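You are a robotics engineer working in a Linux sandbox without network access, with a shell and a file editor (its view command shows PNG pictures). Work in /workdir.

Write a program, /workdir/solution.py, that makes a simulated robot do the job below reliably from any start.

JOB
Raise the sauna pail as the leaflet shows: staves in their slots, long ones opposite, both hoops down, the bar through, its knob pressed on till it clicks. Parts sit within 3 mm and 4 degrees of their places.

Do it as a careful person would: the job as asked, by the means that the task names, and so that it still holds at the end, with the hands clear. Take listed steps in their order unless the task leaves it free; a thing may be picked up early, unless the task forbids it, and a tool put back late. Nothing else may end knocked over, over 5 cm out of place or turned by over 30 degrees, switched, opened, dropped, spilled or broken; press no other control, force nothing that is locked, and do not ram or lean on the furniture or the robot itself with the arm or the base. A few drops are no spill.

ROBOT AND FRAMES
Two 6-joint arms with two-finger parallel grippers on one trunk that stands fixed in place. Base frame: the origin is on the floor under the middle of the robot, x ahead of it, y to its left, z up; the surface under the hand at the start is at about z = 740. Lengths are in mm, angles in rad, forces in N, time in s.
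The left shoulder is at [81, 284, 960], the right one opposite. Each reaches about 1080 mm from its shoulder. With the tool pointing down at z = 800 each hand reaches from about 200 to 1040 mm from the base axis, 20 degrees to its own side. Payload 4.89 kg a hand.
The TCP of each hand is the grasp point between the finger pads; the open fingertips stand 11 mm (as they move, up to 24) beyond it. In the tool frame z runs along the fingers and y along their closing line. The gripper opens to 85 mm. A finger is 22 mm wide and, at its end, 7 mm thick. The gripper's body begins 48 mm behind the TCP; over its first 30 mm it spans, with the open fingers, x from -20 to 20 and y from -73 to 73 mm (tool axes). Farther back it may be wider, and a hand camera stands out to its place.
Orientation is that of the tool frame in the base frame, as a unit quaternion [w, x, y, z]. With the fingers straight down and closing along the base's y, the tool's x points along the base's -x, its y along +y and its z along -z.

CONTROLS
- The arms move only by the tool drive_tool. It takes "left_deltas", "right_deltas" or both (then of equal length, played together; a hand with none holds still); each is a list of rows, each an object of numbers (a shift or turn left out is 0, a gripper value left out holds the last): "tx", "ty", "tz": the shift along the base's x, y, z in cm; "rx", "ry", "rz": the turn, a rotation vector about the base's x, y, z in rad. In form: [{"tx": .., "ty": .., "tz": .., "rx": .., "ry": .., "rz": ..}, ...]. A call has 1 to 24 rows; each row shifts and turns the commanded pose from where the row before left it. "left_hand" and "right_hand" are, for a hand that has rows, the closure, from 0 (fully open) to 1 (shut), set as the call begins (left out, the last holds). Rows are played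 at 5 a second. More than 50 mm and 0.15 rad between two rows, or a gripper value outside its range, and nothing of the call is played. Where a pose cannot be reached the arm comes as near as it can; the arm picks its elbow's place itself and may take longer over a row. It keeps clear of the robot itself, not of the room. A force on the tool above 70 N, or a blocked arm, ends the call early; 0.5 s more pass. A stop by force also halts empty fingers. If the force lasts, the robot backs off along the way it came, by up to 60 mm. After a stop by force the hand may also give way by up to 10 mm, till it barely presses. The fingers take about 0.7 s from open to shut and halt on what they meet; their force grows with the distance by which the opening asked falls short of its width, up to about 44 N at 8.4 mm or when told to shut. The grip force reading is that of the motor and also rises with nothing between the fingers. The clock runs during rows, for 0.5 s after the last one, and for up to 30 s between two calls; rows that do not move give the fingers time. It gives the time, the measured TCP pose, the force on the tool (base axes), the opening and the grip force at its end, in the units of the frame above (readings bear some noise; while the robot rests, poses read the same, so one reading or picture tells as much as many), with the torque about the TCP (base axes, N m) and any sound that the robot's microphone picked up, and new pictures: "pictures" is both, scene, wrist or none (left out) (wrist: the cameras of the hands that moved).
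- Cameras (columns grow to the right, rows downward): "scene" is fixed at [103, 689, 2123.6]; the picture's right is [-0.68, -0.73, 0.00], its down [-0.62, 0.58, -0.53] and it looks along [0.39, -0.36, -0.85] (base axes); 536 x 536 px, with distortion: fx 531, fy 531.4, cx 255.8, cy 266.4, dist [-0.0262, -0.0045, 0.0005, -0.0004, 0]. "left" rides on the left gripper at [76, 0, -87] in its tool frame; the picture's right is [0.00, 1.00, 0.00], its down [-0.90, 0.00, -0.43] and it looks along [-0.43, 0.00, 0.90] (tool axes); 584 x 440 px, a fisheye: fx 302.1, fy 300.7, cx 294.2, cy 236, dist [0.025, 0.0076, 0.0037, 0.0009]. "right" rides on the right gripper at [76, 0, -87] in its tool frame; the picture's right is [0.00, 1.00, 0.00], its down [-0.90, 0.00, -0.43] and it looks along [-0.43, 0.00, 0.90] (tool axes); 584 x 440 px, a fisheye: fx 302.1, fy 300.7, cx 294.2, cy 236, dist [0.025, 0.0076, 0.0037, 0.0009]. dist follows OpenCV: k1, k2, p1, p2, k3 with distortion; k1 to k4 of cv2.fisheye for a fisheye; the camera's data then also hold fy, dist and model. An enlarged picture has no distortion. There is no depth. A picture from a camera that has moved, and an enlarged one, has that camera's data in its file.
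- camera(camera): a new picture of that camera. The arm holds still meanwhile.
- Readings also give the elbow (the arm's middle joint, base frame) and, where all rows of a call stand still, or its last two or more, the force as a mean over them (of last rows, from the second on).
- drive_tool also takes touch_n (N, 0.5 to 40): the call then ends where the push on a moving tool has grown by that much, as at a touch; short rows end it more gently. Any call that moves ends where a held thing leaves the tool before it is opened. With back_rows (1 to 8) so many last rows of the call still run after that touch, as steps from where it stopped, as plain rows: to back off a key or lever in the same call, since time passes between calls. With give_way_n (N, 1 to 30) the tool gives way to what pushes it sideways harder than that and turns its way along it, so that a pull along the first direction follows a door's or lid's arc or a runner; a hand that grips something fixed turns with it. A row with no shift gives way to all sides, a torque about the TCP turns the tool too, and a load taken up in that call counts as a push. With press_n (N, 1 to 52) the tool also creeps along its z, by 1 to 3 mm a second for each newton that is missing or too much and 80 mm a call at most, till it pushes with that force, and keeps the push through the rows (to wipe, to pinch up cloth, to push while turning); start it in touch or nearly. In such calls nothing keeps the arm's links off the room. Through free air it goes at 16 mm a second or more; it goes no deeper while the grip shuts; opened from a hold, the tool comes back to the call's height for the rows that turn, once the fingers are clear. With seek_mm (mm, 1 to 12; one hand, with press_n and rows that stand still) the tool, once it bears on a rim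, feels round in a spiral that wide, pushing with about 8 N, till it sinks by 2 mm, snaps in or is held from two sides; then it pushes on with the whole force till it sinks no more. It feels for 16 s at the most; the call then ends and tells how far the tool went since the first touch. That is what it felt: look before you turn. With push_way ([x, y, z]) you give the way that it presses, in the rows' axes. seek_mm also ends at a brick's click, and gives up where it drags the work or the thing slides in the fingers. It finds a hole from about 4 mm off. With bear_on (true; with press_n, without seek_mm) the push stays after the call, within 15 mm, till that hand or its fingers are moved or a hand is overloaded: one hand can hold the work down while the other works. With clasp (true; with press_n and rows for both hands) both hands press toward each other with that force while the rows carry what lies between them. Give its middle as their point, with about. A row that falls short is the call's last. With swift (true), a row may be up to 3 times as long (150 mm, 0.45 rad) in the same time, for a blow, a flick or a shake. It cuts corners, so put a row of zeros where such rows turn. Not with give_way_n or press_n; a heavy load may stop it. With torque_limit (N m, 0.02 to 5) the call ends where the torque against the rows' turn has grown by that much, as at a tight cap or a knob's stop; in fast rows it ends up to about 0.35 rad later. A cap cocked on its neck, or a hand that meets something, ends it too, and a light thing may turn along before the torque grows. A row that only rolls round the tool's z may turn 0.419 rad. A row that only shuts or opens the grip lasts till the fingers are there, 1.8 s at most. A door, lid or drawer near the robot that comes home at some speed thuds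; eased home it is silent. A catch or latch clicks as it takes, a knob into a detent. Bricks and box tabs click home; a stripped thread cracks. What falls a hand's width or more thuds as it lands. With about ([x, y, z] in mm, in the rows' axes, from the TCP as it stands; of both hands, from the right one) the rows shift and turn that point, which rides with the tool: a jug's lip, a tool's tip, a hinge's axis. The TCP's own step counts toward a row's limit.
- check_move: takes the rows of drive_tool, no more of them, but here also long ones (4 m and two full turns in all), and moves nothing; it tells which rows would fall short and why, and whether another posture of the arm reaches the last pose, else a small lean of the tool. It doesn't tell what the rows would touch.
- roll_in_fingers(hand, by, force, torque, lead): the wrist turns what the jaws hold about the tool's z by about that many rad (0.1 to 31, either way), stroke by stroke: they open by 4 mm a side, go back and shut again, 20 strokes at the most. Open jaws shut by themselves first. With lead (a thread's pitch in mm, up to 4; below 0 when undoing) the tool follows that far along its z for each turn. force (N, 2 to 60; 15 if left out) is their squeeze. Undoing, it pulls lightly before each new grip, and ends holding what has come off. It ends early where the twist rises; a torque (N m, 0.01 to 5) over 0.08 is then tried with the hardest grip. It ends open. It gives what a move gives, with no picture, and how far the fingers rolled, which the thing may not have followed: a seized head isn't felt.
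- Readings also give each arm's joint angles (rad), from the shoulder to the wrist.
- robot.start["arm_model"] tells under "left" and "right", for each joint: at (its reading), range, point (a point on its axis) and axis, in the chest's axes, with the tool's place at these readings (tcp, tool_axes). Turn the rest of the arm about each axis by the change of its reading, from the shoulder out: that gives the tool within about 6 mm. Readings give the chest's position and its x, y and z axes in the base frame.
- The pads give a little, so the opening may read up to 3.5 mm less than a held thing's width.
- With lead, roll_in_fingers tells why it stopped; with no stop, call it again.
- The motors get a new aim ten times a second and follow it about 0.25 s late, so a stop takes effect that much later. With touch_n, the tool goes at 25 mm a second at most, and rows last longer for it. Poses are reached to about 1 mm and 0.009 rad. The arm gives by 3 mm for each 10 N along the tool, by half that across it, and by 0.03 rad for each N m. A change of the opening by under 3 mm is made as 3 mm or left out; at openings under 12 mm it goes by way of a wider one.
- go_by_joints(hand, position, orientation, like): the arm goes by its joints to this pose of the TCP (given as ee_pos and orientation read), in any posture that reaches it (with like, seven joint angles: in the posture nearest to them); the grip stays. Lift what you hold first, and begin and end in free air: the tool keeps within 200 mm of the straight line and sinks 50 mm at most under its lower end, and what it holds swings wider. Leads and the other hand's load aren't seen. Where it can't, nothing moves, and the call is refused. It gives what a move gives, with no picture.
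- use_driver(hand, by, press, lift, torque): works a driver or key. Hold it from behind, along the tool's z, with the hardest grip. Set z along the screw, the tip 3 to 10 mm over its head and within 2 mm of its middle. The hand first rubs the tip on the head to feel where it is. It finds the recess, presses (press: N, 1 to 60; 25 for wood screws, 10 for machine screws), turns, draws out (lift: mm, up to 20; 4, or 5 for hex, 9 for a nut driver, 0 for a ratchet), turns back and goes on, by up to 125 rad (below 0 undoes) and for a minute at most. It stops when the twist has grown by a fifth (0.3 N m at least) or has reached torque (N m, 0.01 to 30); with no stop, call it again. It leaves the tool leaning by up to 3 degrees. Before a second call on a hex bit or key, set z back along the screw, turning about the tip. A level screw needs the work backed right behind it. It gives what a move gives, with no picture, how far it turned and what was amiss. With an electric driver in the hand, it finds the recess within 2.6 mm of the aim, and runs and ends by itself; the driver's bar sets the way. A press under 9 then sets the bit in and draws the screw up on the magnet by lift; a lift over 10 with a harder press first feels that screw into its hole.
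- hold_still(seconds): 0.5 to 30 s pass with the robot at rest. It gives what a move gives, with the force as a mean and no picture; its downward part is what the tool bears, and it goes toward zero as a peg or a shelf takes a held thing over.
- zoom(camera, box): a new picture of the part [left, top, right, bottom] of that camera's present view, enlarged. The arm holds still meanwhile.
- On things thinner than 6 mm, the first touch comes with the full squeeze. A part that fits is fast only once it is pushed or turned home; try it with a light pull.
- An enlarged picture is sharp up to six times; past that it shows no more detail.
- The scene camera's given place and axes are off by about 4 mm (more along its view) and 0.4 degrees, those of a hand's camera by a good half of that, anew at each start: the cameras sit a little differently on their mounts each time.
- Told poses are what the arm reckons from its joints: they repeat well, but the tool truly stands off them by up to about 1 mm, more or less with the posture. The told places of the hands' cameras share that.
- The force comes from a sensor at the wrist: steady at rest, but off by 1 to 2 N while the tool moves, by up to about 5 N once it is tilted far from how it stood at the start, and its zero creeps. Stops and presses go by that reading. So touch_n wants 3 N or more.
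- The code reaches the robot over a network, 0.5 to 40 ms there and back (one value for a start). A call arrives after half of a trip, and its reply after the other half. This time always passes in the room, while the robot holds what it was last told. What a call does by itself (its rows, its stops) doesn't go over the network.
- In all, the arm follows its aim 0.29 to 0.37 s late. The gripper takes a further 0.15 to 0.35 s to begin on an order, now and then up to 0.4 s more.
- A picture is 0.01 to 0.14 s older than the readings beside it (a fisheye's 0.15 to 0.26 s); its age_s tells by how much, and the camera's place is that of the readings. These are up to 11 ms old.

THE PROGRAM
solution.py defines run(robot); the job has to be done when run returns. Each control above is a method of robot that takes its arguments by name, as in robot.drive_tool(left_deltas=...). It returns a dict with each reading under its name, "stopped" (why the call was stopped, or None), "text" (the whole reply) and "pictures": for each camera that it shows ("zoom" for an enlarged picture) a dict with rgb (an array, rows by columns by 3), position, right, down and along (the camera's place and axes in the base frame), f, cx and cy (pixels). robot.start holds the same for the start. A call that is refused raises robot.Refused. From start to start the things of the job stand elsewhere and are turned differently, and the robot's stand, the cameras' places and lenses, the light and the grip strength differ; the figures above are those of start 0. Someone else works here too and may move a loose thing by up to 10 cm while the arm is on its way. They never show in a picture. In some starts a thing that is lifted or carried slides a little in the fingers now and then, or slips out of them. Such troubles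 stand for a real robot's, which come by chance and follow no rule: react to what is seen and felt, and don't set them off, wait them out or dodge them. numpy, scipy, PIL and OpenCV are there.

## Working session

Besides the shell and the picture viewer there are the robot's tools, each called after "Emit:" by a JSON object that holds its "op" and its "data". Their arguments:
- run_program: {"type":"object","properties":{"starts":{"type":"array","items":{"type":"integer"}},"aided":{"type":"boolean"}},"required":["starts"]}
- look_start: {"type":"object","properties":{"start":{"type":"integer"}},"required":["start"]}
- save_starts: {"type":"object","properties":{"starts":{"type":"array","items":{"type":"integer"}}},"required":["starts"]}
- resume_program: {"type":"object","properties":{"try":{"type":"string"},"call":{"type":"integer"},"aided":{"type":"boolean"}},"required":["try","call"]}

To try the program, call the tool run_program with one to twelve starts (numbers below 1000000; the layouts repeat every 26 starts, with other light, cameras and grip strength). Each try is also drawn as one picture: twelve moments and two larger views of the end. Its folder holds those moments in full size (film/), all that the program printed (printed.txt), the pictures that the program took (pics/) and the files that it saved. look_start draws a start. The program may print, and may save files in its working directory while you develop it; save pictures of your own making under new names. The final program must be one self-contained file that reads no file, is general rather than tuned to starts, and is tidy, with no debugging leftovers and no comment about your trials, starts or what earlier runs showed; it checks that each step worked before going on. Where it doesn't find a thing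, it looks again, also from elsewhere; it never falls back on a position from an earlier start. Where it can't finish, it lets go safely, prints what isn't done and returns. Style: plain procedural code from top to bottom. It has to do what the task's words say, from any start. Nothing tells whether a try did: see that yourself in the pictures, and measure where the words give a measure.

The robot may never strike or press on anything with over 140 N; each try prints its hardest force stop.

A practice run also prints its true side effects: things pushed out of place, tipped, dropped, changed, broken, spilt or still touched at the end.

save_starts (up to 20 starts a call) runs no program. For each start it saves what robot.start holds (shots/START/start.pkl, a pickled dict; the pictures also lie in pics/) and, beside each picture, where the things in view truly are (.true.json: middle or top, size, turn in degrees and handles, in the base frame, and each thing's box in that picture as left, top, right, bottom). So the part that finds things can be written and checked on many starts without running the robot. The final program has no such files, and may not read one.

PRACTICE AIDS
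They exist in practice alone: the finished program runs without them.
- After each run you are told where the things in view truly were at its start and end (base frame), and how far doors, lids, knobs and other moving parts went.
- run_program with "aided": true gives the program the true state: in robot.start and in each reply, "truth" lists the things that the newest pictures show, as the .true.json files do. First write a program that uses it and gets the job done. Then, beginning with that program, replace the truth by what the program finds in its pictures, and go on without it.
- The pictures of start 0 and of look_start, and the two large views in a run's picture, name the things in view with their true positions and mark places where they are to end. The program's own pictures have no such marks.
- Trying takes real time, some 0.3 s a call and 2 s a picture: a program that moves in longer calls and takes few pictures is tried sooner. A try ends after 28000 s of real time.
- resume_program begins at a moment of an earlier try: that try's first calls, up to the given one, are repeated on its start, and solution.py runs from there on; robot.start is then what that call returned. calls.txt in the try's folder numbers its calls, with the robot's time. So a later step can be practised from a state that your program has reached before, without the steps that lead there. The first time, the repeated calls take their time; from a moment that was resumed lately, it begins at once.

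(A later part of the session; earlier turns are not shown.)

View /workdir/tmp/a.png

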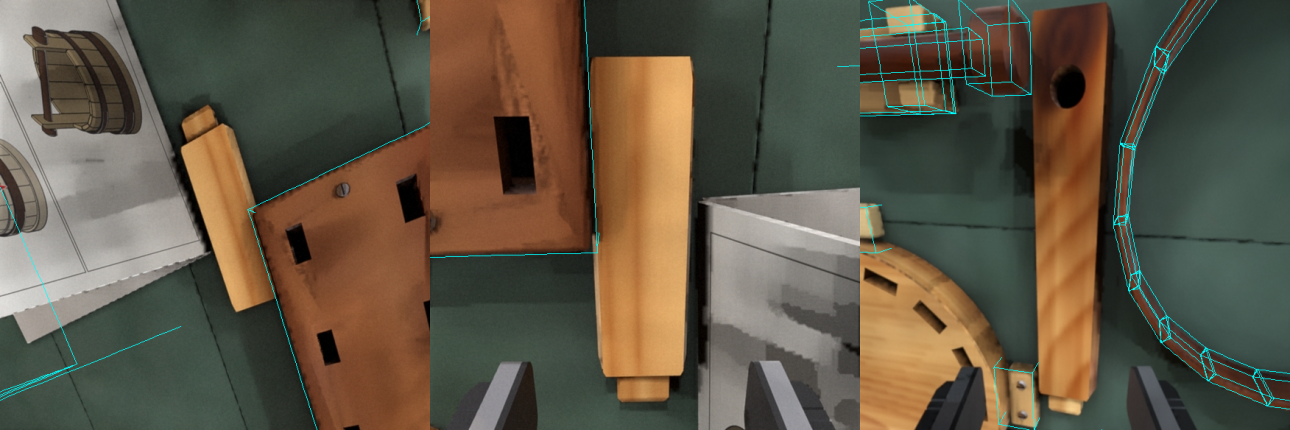

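```bash
cd /workdir; wc -l dev/p*.py; cat dev/build.sh; cat dev/p0_head.py dev/p_dev.py
```

```text
   106 dev/p0_head.py
    57 dev/p10_run.py
   176 dev/p1_kin.py
   151 dev/p2_move.py
   116 dev/p3_cam.py
   127 dev/p4_fit.py
   368 dev/p5_find.py
   194 dev/p6_things.py
   251 dev/p7_plan.py
   471 dev/p8_stave.py
   483 dev/p9_rest.py
    16 dev/p_dev.py
    21 dev/picks.py
  2537 total
#!/bin/bash
# build.sh [main part]  -> development solution.py
cd /workdir/dev
cat p0_head.py p_dev.py p1_kin.py p2_move.py p3_cam.py p4_fit.py p5_find.py p6_things.py p7_plan.py p8_stave.py $(ls p9_rest.py 2>/dev/null) ${1:-p10_run.py} > ../solution.py
python3 -m py_compile ../solution.py
"""Raise the sauna pail: staves into the base, both hoops down, the bar through, the knob on.

Lengths are in mm, angles in rad. Poses are 4 x 4 matrices in the robot's base frame.
"""
import itertools

import cv2
import numpy as np
from scipy.spatial import ConvexHull
from scipy.spatial.transform import Rotation

cv2.setNumThreads(1)

EX, EY, EZ = np.eye(3)
HANDS = ("left", "right")
SIDE = {"left": 1.0, "right": -1.0}
OTHER = {"left": "right", "right": "left"}

# ---------------------------------------------------------------- sizes of the parts
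TABLE = 740.0
BASE_HEIGHT, BASE_RADIUS = 24.0, 98.0
SLOTS, SLOT_RADIUS, SLOT_LENGTH, SLOT_WIDTH = 16, 84.0, 20.6, 8.6
PITCH = 2 * np.pi / SLOTS
# A stave's frame lies in its shoulder: x points out of the pail and z up the stave.
TENON, STEP, TOP = 14.0, 73.0, {"short": 109.0, "long": 179.0}
LOWER_RADIUS, UPPER_RADIUS, HOLE_HEIGHT, HOLE_RADIUS = 91.0, 88.0, 153.5, 7.5
LONG_SLOTS = (4, 12)
# A hoop's frame lies in the middle of its foot. Sizes are inner radius, outer radius and height.
HOOP_SIZES = {"wide": (91.8, 95.8, 25.0), "narrow": (88.6, 92.5, 15.0)}
HOOP_SEATS = {"wide": 0.0, "narrow": STEP}
# The bar's frame lies under its head and z points to its tip; the knob's lies in its mouth and z points inward.
BAR_RADIUS, BAR_LENGTH, HEAD_RADIUS, HEAD_LENGTH = 6.0, 188.0, 12.0, 18.0
KNOB_RADIUS, KNOB_LENGTH, MOUTH_RADIUS = 13.0, 20.0, 7.5
NAMES = {"wide": "wide hoop", "narrow": "narrow hoop", "bar": "bar", "knob": "knob", "pail": "whole pail"}

# What the program knows at present, filled in as it goes.
arms = {}
world = {}


# ---------------------------------------------------------------- geometry
def unit(v):
    v = np.asarray(v, float)
    return v / (np.linalg.norm(v, axis=-1, keepdims=True) + 1e-12)


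def heading(angle):
    return np.stack([np.cos(angle), np.sin(angle), np.zeros_like(angle)], -1)


def pose_of(p, R=None):
    p = np.asarray(p, float)
    R = np.eye(3) if R is None else R
    T = np.zeros(np.broadcast_shapes(p.shape[:-1], R.shape[:-2]) + (4, 4))
    T[..., :3, :3], T[..., :3, 3], T[..., 3, 3] = R, p, 1
    return T


def axes_from(z, y):
    """The rotation with this z axis whose y axis is nearest to y."""
    z, y = np.broadcast_arrays(unit(z), np.asarray(y, float))
    y = unit(y - z * (y * z).sum(-1, keepdims=True))
    return np.stack([np.cross(y, z), y, z], -1)


def rotation(vector):
    vector = np.asarray(vector, float)
    return Rotation.from_rotvec(vector.reshape(-1, 3)).as_matrix().reshape(vector.shape[:-1] + (3, 3))


def turn_between(A, B):
    """Rotation vector, in base axes, that takes pose A to pose B."""
    R = B[..., :3, :3] @ np.swapaxes(A[..., :3, :3], -1, -2)
    return Rotation.from_matrix(R.reshape(-1, 3, 3)).as_rotvec().reshape(R.shape[:-2] + (3,))


def turned(vector, about=(0, 0, 0)):
    R = rotation(vector)
    return pose_of(np.asarray(about, float) - R @ np.asarray(about, float), R)


def shift(x=0.0, y=0.0, z=0.0):
    return pose_of(np.stack(np.broadcast_arrays(x, y, z), -1))


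def invert(T):
    R = np.swapaxes(T[..., :3, :3], -1, -2)
    return pose_of(-(R @ T[..., :3, 3:])[..., 0], R)


def apply(T, points):
    points = np.asarray(points, float)
    if points.ndim == 1:
        return T[..., :3, :3] @ points + T[..., :3, 3]
    return points @ np.swapaxes(T[..., :3, :3], -1, -2) + T[..., None, :3, 3]


def length(v):
    return np.linalg.norm(v, axis=-1)


def grid(*values):
    """All combinations of the values, one flat array for each argument."""
    return [a.ravel() for a in np.meshgrid(*[np.asarray(v, float) for v in values], indexing="ij")]


import pickle, time, os
np.set_printoptions(precision=2, suppress=True, linewidth=220)
LOG = open("log.txt", "w"); T0 = time.time(); NV = [0]
def trace(*a):
    print("[%6.1f|%4.0f|%4.0f]" % (world.get("clock", 0), time.time() - T0, time.process_time()), *a, file=LOG, flush=True)
def trace_reply(reply, paths, ends, options):
    world["calls"] = world.get("calls", 0) + 1
    extra = [l for l in reply["text"].split("\n") if not l.startswith(("left_", "right_", "chest", "clock", "stops so far")) and "allow a turn" not in l]
    if extra and not (len(extra) == 1 and "changed by as much" in extra[0]): trace("   TEXT", [e[:260] for e in extra], {k: v for k, v in options.items()})
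def trace_view(view):
    NV[0] += 1; view["n"] = NV[0]; world["calls"] = world.get("calls", 0) + 1
    v = dict(view); v["rgb"] = cv2.imencode(".png", view["rgb"])[1]; v["arms at"] = cv2.imencode(".png", view["arms at"])[1]; v["held"] = {h: arms[h]["held"] for h in HANDS}
    v["arms"] = {h: {k: arms[h][k] for k in ("pose", "width", "q")} for h in HANDS}
    pickle.dump(v, open("views_%03d.pkl" % NV[0], "wb"))
def snapshot():
    pickle.dump((world, {h: {k: v for k, v in arms[h].items()} for h in HANDS}, NV[0]), open("state_%04d.pkl" % world["calls"], "wb"))
```

```bash
cd /workdir; cat dev/p1_kin.py dev/p2_move.py
```

```text
# ---------------------------------------------------------------- the arms
UPPER_ARM, FOREARM, WRIST_LINK, TOOL_LENGTH, WRIST_OFFSET = 425.0, 392.0, 100.0, 242.05, 134.0
JOINT_LOW = np.array([-1.6, -0.7, 0.16, -1.08, 0.3, -2.98])
JOINT_HIGH = np.array([1.6, 1.9, 2.75, 4.68, 2.25, 2.98])
OPEN = 85.0
CAMERA = pose_of([76, 0, -87], axes_from([-0.4302, 0, 0.9027], [-0.9027, 0, -0.4302]))


def forward(hand, q):
    """Tool poses, and the joints' places from the shoulder to the wrist, for joint angles q."""
    s, q = SIDE[hand], np.atleast_2d(q)
    out, across = heading(-s * q[:, 0]), heading(np.pi / 2 - s * q[:, 0])

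    def lean(angle):
        return np.sin(angle)[:, None] * out + np.cos(angle)[:, None] * EZ

    pitch = q[:, 1] + q[:, 2] - q[:, 3]
    link, down, inward = lean(pitch + np.pi / 2), -lean(pitch), -s * across
    root = arms[hand]["root"]
    elbow = root + UPPER_ARM * lean(q[:, 1])
    wrist1 = elbow + FOREARM * lean(q[:, 1] + q[:, 2])
    wrist2 = wrist1 + WRIST_OFFSET * inward
    wrist3 = wrist2 + WRIST_LINK * link
    cos5, sin5 = np.cos(q[:, 4:5]), np.sin(q[:, 4:5])
    z = sin5 * down + cos5 * inward
    x = -link * np.cos(q[:, 5:]) - (s * sin5 * across + cos5 * down) * np.sin(q[:, 5:])
    joints = [root + 138 * inward, elbow + 138 * inward, elbow + 7 * inward, wrist1 + 7 * inward, wrist2, wrist3]
    return pose_of(wrist3 + TOOL_LENGTH * z, np.stack([x, np.cross(z, x), z], -1)), joints


def inverse(hand, T):
    """Joint angles, elbow up, for tool poses T; NaN where they are out of reach."""
    s, T = SIDE[hand], np.reshape(T, (-1, 4, 4))
    x, z = T[:, :3, 0], T[:, :3, 2]
    wrist = T[:, :3, 3] - TOOL_LENGTH * z - arms[hand]["root"]
    with np.errstate(invalid="ignore", divide="ignore"):
        swing = np.arctan2(wrist[:, 1], wrist[:, 0]) + s * np.arcsin(WRIST_OFFSET / length(wrist[:, :2]))
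        out, across = heading(swing), heading(swing + np.pi / 2)
        cos5 = -s * (z * across).sum(1, keepdims=True)
        sin5 = np.sqrt(1 - cos5 ** 2)
        down = (z + s * cos5 * across) / sin5
        pitch = np.arctan2(-(down * out).sum(1), -down[:, 2])
        link = np.cos(pitch)[:, None] * out - np.sin(pitch)[:, None] * EZ
        roll = np.arctan2(-(x * (s * sin5 * across + cos5 * down)).sum(1), -(x * link).sum(1))
        wrist = wrist - WRIST_LINK * link
        far, high = (wrist * out).sum(1), wrist[:, 2]
        bend = np.arccos((far ** 2 + high ** 2 - UPPER_ARM ** 2 - FOREARM ** 2) / (2 * UPPER_ARM * FOREARM))
        lift = np.arctan2(far, high) - np.arctan2(FOREARM * np.sin(bend), UPPER_ARM + FOREARM * np.cos(bend))
        nod = (lift + bend - pitch + 1.33) % (2 * np.pi) - 1.33
        return np.stack([-s * swing, lift, bend, nod, np.arccos(cos5[:, 0]), roll], -1)


def within_limits(q):
    return ((q > JOINT_LOW) & (q < JOINT_HIGH)).all(-1)


def reaches(hand, *poses):
    """Whether the hand can pass through all these poses without unwinding a joint."""
    q = [inverse(hand, T) for T in poses]
    return np.all([within_limits(a) & (np.abs(a - q[0]).max(1) < 1.2) for a in q], 0)


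def joint_cost(q, start):
    """Grows with the way from start to q, and near the ends of the joints' ranges."""
    room = np.minimum(q - JOINT_LOW, JOINT_HIGH - q)
    return length((q - start) * [1.5, 1.5, 1.2, 1, 1, 0.8]) + 4 * np.clip(0.25 - room, 0, None).sum(-1)


# ---------------------------------------------------------------- keeping clear
def fingertip(width):
    """How far the fingertips stand beyond the TCP at this opening."""
    return min(24.0, np.sqrt(57.15 ** 2 - (width / 2 - 5.2) ** 2) - 32.8)


def hand_balls(width):
    """The gripper as balls (x, y, z, radius) in the tool frame, the pads first."""
    tip, y = fingertip(width), width / 2
    parts = [grid(np.linspace(-7.5, 7.5, 5), [y + 3.5], tip - np.array([3.5, 8, 13, 19, 26, 33]), [3.5]),
             grid([-2.5, 2.5], [y + 7.5], tip - np.array([12, 19, 26, 33]), [4.8]),
             grid([-7, 0, 7], [y + 7, y + 19], [tip - 45], [7.5])]
    elbow = np.array([61 + width / 8, -75])
    for t in np.linspace(0.25, 1, 4):
        outer = (1 - t) * np.array([y + 19, tip - 45]) + t * (elbow - [6, 0])
        inner = (1 - t) * np.array([y + 7, tip - 45]) + t * np.array([13, -72])
        parts += [grid([-7, 7], outer[:1], outer[1:], [8.5]), grid([-12, 0, 12], inner[:1], inner[1:], [7.5])]
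    parts += [grid([-8, 0, 8], [7, 20], [-60], [12]), grid([0], [12, 36], [-78], [20]),
              grid([-42], [8], [-90, -114], [18])]
    half = np.concatenate([np.stack(part, -1) for part in parts])
    middle = [[0, 0, z, 41] for z in (-118, -148, -178, -208)] + [[0, 0, -240, 46], [0, 0, -268, 46]]
    middle += [[82, 0, -100, 24], [52, 0, -112, 14]]
    balls = np.concatenate([half, half * [1, -1, 1, 1], middle])
    return balls[np.argsort(balls[:, 3] > 3.5, kind="stable")]


def carried_balls(T, balls):
    placed = apply(T, balls[:, :3])
    return np.concatenate([placed, np.broadcast_to(balls[:, 3:], placed.shape[:-1] + (1,))], -1)


def link_balls(joints):
    """The arm up to its wrist as balls: upper arm, forearm and the wrist's housings."""
    links = [(0, 1, np.linspace(0, 1, 8), 66), (1, 2, [0.5, 1.1], 66), (2, 3, np.linspace(0.15, 0.9, 8), 48),
             (3, 4, [-0.2, 0.1, 0.45, 0.75], 48), (4, 5, [-0.25, 0.1, 0.55], 48)]
    centres = [joints[a] + t * (joints[b] - joints[a]) for a, b, steps, _ in links for t in steps]
    radii = np.array([radius for _, _, steps, radius in links for _ in steps], float)
    centres = np.stack(centres, 1)
    return np.concatenate([centres, np.broadcast_to(radii[:, None], centres.shape[:-1] + (1,))], -1)


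def tool_balls(hand):
    """Gripper and load in the tool frame, without the finest balls."""
    balls = hand_balls(arms[hand]["width"])
    tips = grid([0], np.array([-1, 1]) * (arms[hand]["width"] / 2 + 4), [-4, 12], [13])
    return np.concatenate([balls[balls[:, 3] > 8], np.stack(tips, -1), arms[hand]["load"]])


def arm_balls(hand, q):
    T, joints = forward(hand, q)
    return np.concatenate([link_balls(joints), carried_balls(T, tool_balls(hand))], 1)


def ball_gap(a, b):
    """Least gap between two sets of balls, for each of their leading indices."""
    a, b = a.astype(np.float32), b.astype(np.float32)
    square = ((a[..., :3] ** 2).sum(-1)[..., :, None] + (b[..., :3] ** 2).sum(-1)[..., None, :]
              - 2 * a[..., :3] @ np.swapaxes(b[..., :3], -1, -2))
    return (np.sqrt(np.maximum(square, 0)) - a[..., :, None, 3] - b[..., None, :, 3]).min((-1, -2))


def box(T, low, high):
    """An obstacle between two corners in the frame T: its middle pose and half sizes."""
    low, high = np.array(low, float), np.array(high, float)
    return T @ pose_of((low + high) / 2), (high - low) / 2


def box_gaps(balls, boxes, far=30.0):
    """Gap of each ball to the nearest box, up to far."""
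    flat = balls.reshape(-1, 4)
    gaps = np.full(len(flat), far)
    low, high = (flat[:, :3] - flat[:, 3:]).T.copy(), (flat[:, :3] + flat[:, 3:]).T.copy()
    lowest, highest = low.min(1, initial=np.inf), high.max(1, initial=-np.inf)
    for T, half in boxes:
        extent = np.abs(T[:3, :3]) @ half + far
        start, end = T[:3, 3] - extent, T[:3, 3] + extent
        if (lowest < end).all() and (highest > start).all():
            near = np.flatnonzero((low < end[:, None]).all(0) & (high > start[:, None]).all(0))
            d = np.abs((flat[near, :3] - T[:3, 3]) @ T[:3, :3]) - half
            gap = length(np.maximum(d, 0)) + np.minimum(d.max(1, initial=-np.inf), 0) - flat[near, 3]
            gaps[near] = np.minimum(gaps[near], gap)
    return gaps.reshape(balls.shape[:-1])


def hand_gap(T, width, boxes, far=6.0):
    """Least gap of the gripper at the tool poses T to the boxes, up to far."""
    return box_gaps(carried_balls(T, hand_balls(width)), boxes, far).min(-1)


def room_gap(hand, q, boxes):
    """Least gap of the arm in postures q to the table, the boxes and itself."""
    balls = arm_balls(hand, q)
    gaps = np.minimum(box_gaps(balls, boxes), balls[..., 2] - balls[..., 3] - TABLE).min(1)
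    return np.minimum(gaps, ball_gap(balls[:, :17], balls[:, 25:]) - 10)


def arm_gap(hand, q, other_q=None):
    """Least gap between the two arms; the other stands still unless its postures are given."""
    other = OTHER[hand]
    return ball_gap(arm_balls(hand, q), arm_balls(other, posture(other) if other_q is None else other_q))


def posture(hand):
    """Joint angles at the pose that the hand was last told."""
    q = inverse(hand, arms[hand]["aim"])[0]
    return q if np.abs(q - arms[hand]["q"]).max() < 0.3 else arms[hand]["q"]


# ---------------------------------------------------------------- moving
def read(reply):
    for hand in HANDS:
        w, x, y, z = reply[hand + "_orientation"]
        arms[hand].update(pose=pose_of(reply[hand + "_ee_pos"], Rotation.from_quat([x, y, z, w]).as_matrix()),
                          q=np.delete(reply[hand + "_joint angles"], 2), width=reply[hand + "_width"],
                          force=np.array(reply[hand + "_ft_force"]), moment=np.array(reply[hand + "_moment"]))
    world["heard"] += "".join(line for line in reply.get("text", "").splitlines() if line.startswith("heard"))
    world["clock"] = reply["clock"]  #DEV
    return reply


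def drive(robot, paths, widths=None, still=0, **options):
    """Plays a list of tool poses for each hand, then rows at rest. Returns the last reply."""
    count = max(len(path) for path in paths.values()) + still
    rows, ends = {}, {}
    for hand, path in paths.items():
        poses = np.array([arms[hand]["aim"]] + list(path))
        steps = np.zeros((count, 6))
        if len(path):
            steps[:len(path)] = np.hstack([np.diff(poses[:, :3, 3], axis=0) / 10, turn_between(poses[:-1], poses[1:])])
        rows[hand] = [dict(zip(("tx", "ty", "tz", "rx", "ry", "rz"), map(float, step))) for step in steps]
        ends[hand] = poses[-1]
    for hand, width in (widths or {}).items():
        options[hand + "_hand"] = float(np.clip(1 - width / OPEN, 0, 1))
    for first in range(0, count, 24):
        reply = read(robot.drive_tool(**{hand + "_deltas": rows[hand][first:first + 24] for hand in paths}, **options))
        trace_reply(reply, paths, ends, options)  #DEV
        if reply["stopped"]:
            break
    for hand in paths:
        arm = arms[hand]
        give = 5 + 0.6 * length(arm["force"])
        astray = length((arm["pose"] - ends[hand])[:3, 3]) > give or length(turn_between(arm["pose"], ends[hand])) > 0.1
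        arm["aim"] = arm["pose"] if reply["stopped"] or astray or "press_n" in options else ends[hand]
    return reply


def straight(start, end, step=30.0):
    way, turn = (end - start)[:3, 3], turn_between(start, end)
    count = int(np.ceil(max(length(way) / step, length(turn) / min(0.14, step / 100), 1)))
    t = np.arange(1, count + 1)[:, None] / count
    return pose_of(start[:3, 3] + t * way, rotation(t * turn) @ start[:3, :3])


def go(robot, hand, *poses, step=30.0, width=None, **options):
    """Moves the tool along straight lines through the poses."""
    corners = [arms[hand]["aim"]] + list(poses)
    path = np.concatenate([straight(a, b, step) for a, b in zip(corners, corners[1:])])
    return drive(robot, {hand: path}, None if width is None else {hand: width}, **options)


def set_width(robot, hand, width):
    drive(robot, {hand: []}, {hand: width}, still=1)
    return arms[hand]["width"]


def along_route(route, t):
    """Postures at the fractions t of a route through the postures given."""
    route = np.array(route)
    way = np.append(0, np.cumsum(length(np.diff(route, axis=0) * [2.5, 2.5, 1.5, 1, 1, 1]) + 1e-6))
    return np.stack([np.interp(t * way[-1], way, joint) for joint in route.T], -1), way[-1]


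def rest_pose(hand):
    return pose_of([540, 480 * SIDE[hand] + 0.4 * world["base"][1, 3], 1040], axes_from(-EZ, EY))


def find_route(hand, goal, boxes, mind_other=True):
    """Postures that lead clear of everything from where the hand is to the posture goal."""
    start = posture(hand)

    def gaps(q):
        gap = room_gap(hand, q, boxes)
        return np.minimum(gap, arm_gap(hand, q) - 25) if mind_other else gap

    def raised(q):
        T = forward(hand, q)[0][0]
        ways = [T @ shift(z=-50), shift(z=60) @ T, shift(-40, 0, 140) @ T, shift(-90, 80 * SIDE[hand], 100) @ T]
        return [[]] + [[a] for a in inverse(hand, np.array(ways)) if within_limits(a) and np.abs(a - q).max() < 1]

    middle = (start + goal) / 2
    rest = np.append(inverse(hand, rest_pose(hand))[0, :5], middle[5])
    middles = [[], [middle + [0, -0.2, 0, -0.2, 0, 0]], [middle + [0, -0.45, 0.1, -0.35, 0, 0]], [rest]]
    routes = [[start] + a + b + c + [goal] for a in raised(start) for b in middles for c in raised(goal)]
    at_ends = gaps(np.array([start, goal]))
    routes.sort(key=lambda route: along_route(route, 0.0)[1])
    for (most, rise), route in itertools.product(((15, 40), (10, 4)), routes):
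        way = along_route(route, 0.0)[1]
        t = np.linspace(0, 1, int(way / 0.07) + 3)
        wanted = np.minimum(most, np.minimum(at_ends[0] + rise * way * t, at_ends[1] + rise * way * (1 - t)) - 1)
        q = along_route(route, t)[0]
        if all((gaps(q[k::4]) >= wanted[k::4]).all() for k in (2, 0, 1, 3) if len(q) > k):
            return route
    return None


def route_rows(routes):
    """The routes as postures, one for each row, easing in and out."""
    for count in itertools.count(1):
        t = np.linspace(0, 1, count + 1)
        t = 0.5 * t + 0.25 * (1 - np.cos(np.pi * t))
        postures = {hand: along_route(route, t)[0] for hand, route in routes.items()}
        pace = 0.0
        for hand, q in postures.items():
            T = forward(hand, q)[0]
            step, turn = (65, 0.22) if len(arms[hand]["load"]) else (100, 0.33)
            pace = max(pace, length(np.diff(T[:, :3, 3], axis=0)).max() / step, np.abs(np.diff(q, axis=0)).max() / turn,
                       length(turn_between(T[:-1], T[1:])).max() / turn)
        if pace < 1:
            return postures


def follow(robot, routes, goals, widths, still):
    paths = {hand: list(forward(hand, q[1:-1])[0]) + [goals[hand]] if len(q) > 2 else [goals[hand]]
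             for hand, q in route_rows(routes).items()}
    widths = {hand: width for hand, width in widths.items() if hand in paths}
    reply = drive(robot, paths, widths, still=still, swift=True)
    return not reply["stopped"] and all(length((arms[hand]["pose"] - goals[hand])[:3, 3]) < 6 for hand in paths)


def travel(robot, goals, widths=None, still=1, boxes=None):
    """Takes one hand or both through free air to tool poses. Tells whether they got there."""
    widths, boxes = widths or {}, obstacles() if boxes is None else boxes
    ends = {hand: inverse(hand, T)[0] for hand, T in goals.items()}
    if len(goals) == 2:
        routes = {hand: find_route(hand, ends[hand], boxes, mind_other=False) for hand in HANDS}
        if all(routes.values()):
            q = route_rows(routes)
            gaps = arm_gap("left", q["left"], q["right"])
            if gaps.min() > min(45, gaps[0] - 2, gaps[-1] - 2):
                return follow(robot, routes, goals, widths, still)
        for hand in HANDS:
            route = find_route(hand, ends[hand], boxes)
            if route and arm_gap(hand, ends[hand])[0] > 25:
                rest = {OTHER[hand]: goals[OTHER[hand]]}
                return follow(robot, {hand: route}, goals, widths, 0) and travel(robot, rest, widths, still, boxes)
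    for hand in goals:
        other = OTHER[hand]
        route = find_route(hand, ends[hand], boxes) if arm_gap(hand, ends[hand])[0] > 15 else None
        if route is None and not arms[other]["engaged"]:
            aside = find_route(other, inverse(other, rest_pose(other))[0], boxes)
            if aside:
                follow(robot, {other: aside}, {other: rest_pose(other)}, {}, 0)
            route = find_route(hand, ends[hand], boxes)
        if route is None or not follow(robot, {hand: route}, goals, widths, still):
            trace("travel failed", hand, route is None, goals[hand][:3, 3], ends[hand], world["calls"]); world["goals"] = goals; snapshot()  #DEV
            return False
    return True
```

```bash
cd /workdir; cat dev/p3_cam.py dev/p4_fit.py
```

```text
# ---------------------------------------------------------------- cameras
def make_view(picture, camera):
    """A picture with its camera's pose as told; the mount's error is added by camera_pose."""
    axes = np.stack([picture["right"], picture["down"], picture["along"]], -1)
    return {"rgb": np.asarray(picture["rgb"]), "camera": camera,
            "told": pose_of(picture["position"], Rotation.from_matrix(axes).as_matrix()),
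            "focal": np.array([picture["f"], picture.get("fy", picture["f"])]),
            "centre": np.array([picture["cx"], picture["cy"]]),
            "model": picture.get("model"), "dist": picture.get("dist")}


def camera_pose(view):
    return view["told"] @ world["mount"].get(view["camera"], np.eye(4))


def to_pixels(view, d):
    """Pixels of points given in the camera's own axes."""
    if view["model"] == "fisheye":
        r = np.hypot(d[..., 0], d[..., 1]) + 1e-9
        t = np.arctan2(r, d[..., 2])
        bent = t * np.polyval(np.append(view["dist"][::-1], 1), t * t)
        xy = d[..., :2] * (bent / r)[..., None]
    else:
        xy = d[..., :2] / np.maximum(d[..., 2:], 1e-3)
        if view["model"]:
            r2 = np.minimum((xy * xy).sum(-1, keepdims=True), 2)
            xy = xy * (1 + view["dist"][0] * r2 + view["dist"][1] * r2 * r2)
    return xy * view["focal"] + view["centre"]


def project(view, points):
    T = camera_pose(view)
    return to_pixels(view, (points - T[:3, 3]) @ T[:3, :3])


def in_picture(view, uv, margin=2):
    height, width = view["rgb"].shape[:2]
    return ((uv[..., 0] > margin) & (uv[..., 0] < width - 1 - margin)
            & (uv[..., 1] > margin) & (uv[..., 1] < height - 1 - margin))


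def sample(image, uv, border=cv2.BORDER_REPLICATE):
    """The image's values at the pixels uv, of any shape."""
    flat = np.clip(uv, -9, 9999).reshape(-1, 2).astype(np.float32)
    padded = np.zeros((len(flat) // 1024 + 1, 1024, 2), np.float32)
    padded.reshape(-1, 2)[:len(flat)] = flat
    values = cv2.remap(image, padded, None, cv2.INTER_LINEAR, borderMode=border)
    return values.reshape((-1,) + image.shape[2:])[:len(flat)].reshape(uv.shape[:-1] + image.shape[2:])


def level_grid(low, high, z, step):
    """Points of a level plane; rows run along x and columns along y."""
    x, y = np.meshgrid(np.arange(low[0], high[0], step), np.arange(low[1], high[1], step), indexing="ij")
    return np.stack([x, y, np.full_like(x, z, dtype=float)], -1)


def arm_depths(view):
    """For each pixel of the view, how far off the robot's own arms cover it, in steps of 4 mm up to 255."""
    depths = np.full(view["rgb"].shape[:2], 255, np.uint8)
    balls = [carried_balls(arms[hand]["pose"], hand_balls(arms[hand]["width"])) for hand in HANDS]
    balls += [link_balls(forward(hand, arms[hand]["q"])[1])[0] for hand in HANDS if hand != view["camera"]]
    balls = carried_balls(invert(camera_pose(view)), np.concatenate(balls))
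    balls = balls[balls[:, 2] > np.maximum(balls[:, 3] + 12, 0.25 * length(balls[:, :3]))]
    for ball in balls[np.argsort(-length(balls[:, :3]))]:
        rim = ball[:3] + (ball[3] + 1) * heading(np.arange(12) * np.pi / 6) @ axes_from(ball[:3], EY).T
        corners = np.clip(to_pixels(view, rim), -4000, 4000).astype(np.int32)
        cv2.fillConvexPoly(depths, corners, int(min(255, length(ball[:3]) / 4)))
    return depths


def in_sight(view, points, uv, margin=2):
    """Which points, seen at the pixels uv, lie in the picture with no arm in front of them."""
    far = np.minimum(length(points - camera_pose(view)[:3, 3]) / 4 + 1.5, 254)
    return in_picture(view, uv, margin) & (sample(view["arms at"], uv) > far)


def take_view(robot, hand, points=None):
    """A picture of the hand's camera, enlarged to the points if there are any."""
    if points is None:
        view = make_view(robot.camera(camera=hand)["pictures"][hand], hand)
    else:
        lens = arms[hand]["lens"]
        uv = to_pixels(lens, apply(invert(arms[hand]["pose"] @ CAMERA), points))
        size = np.array(lens["rgb"].shape[1::-1])
        low = np.clip(uv.min(0) - 3, 0, size - 40)
        high = np.clip(uv.max(0) + 3, low + 39, size)
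        view = make_view(robot.zoom(camera=hand, box=[int(v) for v in (*low, *high)])["pictures"]["zoom"], hand)
    view["arms at"] = arm_depths(view)
    trace_view(view)  #DEV
    return view


def around(centre, radius):
    """Points on a level circle, to enlarge a picture to."""
    return centre + radius * heading(np.linspace(0, 2 * np.pi, 8, endpoint=False))


def look_pose(hand, target, eye, start=None, other_q=None):
    """A tool pose that has the camera near eye and the target in view, clear of the fingers."""
    start = posture(hand) if start is None else start
    nearer = unit((arms[hand]["root"] - eye) * [1, 1, 0])
    spin, above, back = grid(np.arange(16) * np.pi / 8, [0.2, 0.34, 0.48], [0, 35, 70, 110, 160, 220, 300])
    eyes = eye + back[:, None] * nearer
    sight = apply(pose_of(0 * EX, CAMERA[:3, :3]), np.stack([0 * above, -np.sin(above), np.cos(above)], -1))
    R = axes_from(target - eyes, EX) @ rotation(spin[:, None] * EZ) @ np.swapaxes(axes_from(sight, EY), 1, 2)
    T = pose_of(eyes - R @ CAMERA[:3, 3], R)
    q = inverse(hand, T)
    cost = np.where(within_limits(q), joint_cost(q, start) + back / 30 + 2 * np.abs(above - 0.34), np.inf)
    boxes = obstacles()
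    for k in np.argsort(cost)[:80]:
        if (np.isfinite(cost[k]) and room_gap(hand, q[k], boxes)[0] > 15
                and (other_q is None or arm_gap(hand, q[k], other_q).min() > 55)):
            return T[k]
    return None


# ---------------------------------------------------------------- fitting edges to pictures
def edge_hits(view, points, tangents, reach, sign=0):
    """Looks across model edges, up to reach pixels, for the picture's edges.

    Gives the pixels found, the edges' normals and a weight for each. A sign up to 1 favours edges that
    get redder towards their normal, as light wood does; one down to -1 those that get less green, as dark wood does.
    """
    uv = project(view, points)
    along = unit(project(view, points + 0.5 * tangents) - uv)
    normal = np.stack([-along[:, 1], along[:, 0]], -1)
    spacing = max(1.0, reach / 14)
    offsets = spacing * np.arange(-int(reach / spacing) - 2, int(reach / spacing) + 3)
    spots = (uv[:, None, None] + offsets[None, :, None, None] * normal[:, None, None]
             + np.array([-3, -1, 1, 3])[None, None, :, None] * along[:, None, None])
    colours = sample(view["rgb"], spots).astype(np.float32).mean(2)
    change = (colours[:, 2:] - colours[:, :-2]) / (colours[:, 2:] + colours[:, :-2] + 60).mean(2, keepdims=True)
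    sign = np.reshape(sign, (-1, 1))
    strength = length(change) * (1 - 0.85 * np.abs(sign) * np.where(sign > 0, change[..., 0] < 0, change[..., 1] > 0))
    middle, offsets = strength[:, 1:-1], offsets[2:-2]
    peak = (middle >= strength[:, :-2]) & (middle >= strength[:, 2:]) & (middle > 0.02)
    merit = peak * np.sqrt(np.clip(middle, 0, 0.25)) * np.exp(-0.5 * (offsets / (0.7 * reach)) ** 2)
    best, rows = merit.argmax(1), np.arange(len(uv))
    before, top, after = (strength[rows, best + k] for k in range(3))
    found = uv + normal * (offsets[best] + spacing * np.clip(
        0.5 * (after - before) / np.maximum(2 * top - before - after, 1e-6), -0.5, 0.5))[:, None]
    usable = (merit[rows, best] > 0) & in_sight(view, points, found, 4)
    return found, normal, usable * np.clip(top / 0.1, 0, 1)


def solve(misses, weights, start, spread, tolerance, rounds=3):
    """Robust least squares; spread tells how far each value is expected to lie from zero."""
    x, size = start.copy(), np.minimum(spread, 1.0) * 1e-3
    for k in range(rounds):
        miss = misses(x)
        if k == 0:
            slopes = np.stack([(misses(x + step) - miss) / step.sum() for step in np.diag(size)], -1)
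        w = weights / (1 + (miss / tolerance) ** 2) ** 2
        x += np.linalg.solve(slopes.T @ (w[:, None] * slopes) + np.diag(spread ** -2.0),
                             -slopes.T @ (w * miss) - x / spread ** 2)
    return x


def nudge(x):
    """The pose change of three shifts and a rotation vector."""
    return pose_of(x[:3], rotation(x[3:6]))


def scale_of(view, point):
    """Pixels for each mm at a point."""
    d = apply(invert(camera_pose(view)), point)
    return view["focal"][0] / max(length(d) if view["model"] == "fisheye" else d[2], 20)


def outline(corners, spacing, closed=True):
    """Points and tangents along the sides of a polygon."""
    corners = np.array(corners, float)
    points, tangents = [], []
    for a, b in zip(corners if closed else corners[:-1], np.roll(corners, -1, 0)):
        count = max(1, int(round(length(b - a) / spacing)))
        points.append(a + (np.arange(count)[:, None] + 0.5) / count * (b - a))
        tangents.append(np.tile(unit(b - a), (count, 1)))
    return np.concatenate(points), np.concatenate(tangents)


def slot_frame(k):
    """Slot k in the base's frame: x points outward."""
    return turned(EZ * k * PITCH) @ shift(x=SLOT_RADIUS)


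def slot_edges(frames):
    a, b = SLOT_WIDTH / 2, SLOT_LENGTH / 2
    points, tangents = outline([(a, b, 0), (-a, b, 0), (-a, -b, 0), (a, -b, 0)], 4.5)
    return (np.concatenate([apply(T, points) for T in frames]),
            np.concatenate([tangents @ T[:3, :3].T for T in frames]))


# ---------------------------------------------------------------- the base and the cameras' mounts
def spot_base(view):
    """How clearly the view shows a ring of slots, and the ring's pose."""
    step = 2.0
    points = level_grid((400, -450), (1100, 450), TABLE + BASE_HEIGHT, step)
    red = sample(view["rgb"], project(view, points), cv2.BORDER_CONSTANT)[..., 0].astype(np.float32)
    wood = cv2.morphologyEx(red, cv2.MORPH_CLOSE, np.ones((9, 9)))
    dark = np.clip((wood - red) / (wood + 40), 0, 0.5)
    x, y = np.meshgrid(*2 * [np.arange(-46, 47) * step], indexing="ij")
    ring = np.exp(-0.5 * ((np.hypot(x, y) - SLOT_RADIUS) / 3.5) ** 2)
    wave = ring * np.exp(1j * SLOTS * np.arctan2(y, x)) / ring.sum()
    answer = cv2.filter2D(dark, -1, wave.real) + 1j * cv2.filter2D(dark, -1, wave.imag)
    best = np.unravel_index(np.abs(answer).argmax(), answer.shape)
    return np.abs(answer[best]), pose_of(points[best], rotation(EZ * np.angle(answer[best]) / SLOTS))


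def fit_mount(hand, views):
    """Fits the camera's mounting error and the base's pose to views of the slots."""
    points, tangents = slot_edges([slot_frame(k) for k in range(SLOTS)])
    spots = [spot_base(view)[1] for view in views]
    start = spots[int(np.argsort([length((T - world["base"])[:3, 3]) for T in spots])[len(spots) // 2])]
    hits = []
    for view, T in zip(views, spots):
        for reach in (2.5, 1.2, 0.6):
            scale = scale_of(view, T[:3, 3])
            found, normal, weight = edge_hits(view, apply(T, points), tangents @ T[:3, :3].T, reach * scale + 1, 1)

            def misses(x):
                return ((project(view, apply(T @ nudge(x), points)) - found) * normal).sum(1) / scale

            T = T @ nudge(solve(misses, 9 * weight, np.zeros(6), np.array([5, 5, 5, 0.02, 0.02, 0.02]), reach / 2))
        weight = weight * (np.abs(misses(np.zeros(6))) < 0.4)
        trace("slots", hand, round(weight.mean(), 2), T[:3, 3], np.abs(misses(np.zeros(6)))[weight > 0].mean())  #DEV
        if weight.mean() > 0.25 and length((T - start)[:3, 3]) < 15:
            hits.append((view, found, normal, weight, scale))
    if len(hits) < 3:
        return None

    def misses(x):
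        placed = apply(start @ nudge(x[6:]), points)
        return np.concatenate([((to_pixels(view, apply(invert(view["told"] @ nudge(x)), placed)) - found)
                                * normal).sum(1) / scale for view, found, normal, _, scale in hits])

    x, spread = np.zeros(12), np.array([2.5, 2.5, 2.5, 0.005, 0.005, 0.005, 9, 9, 0.7, 0.002, 0.002, 0.03])
    for tolerance in (20, 5, 2):
        x = solve(misses, 0.25 * np.concatenate([hit[3] for hit in hits]), x, spread, tolerance)
    world["mount"][hand] = nudge(x)
    w = np.concatenate([hit[3] for hit in hits]); trace("mount", hand, x[:3], x[3:6] * 1000, (start @ nudge(x[6:]))[:3, 3], x[9:] * 1000, "rms", np.sqrt((misses(x) ** 2 * w).sum() / w.sum()))  #DEV
    return start @ nudge(x[6:])
```

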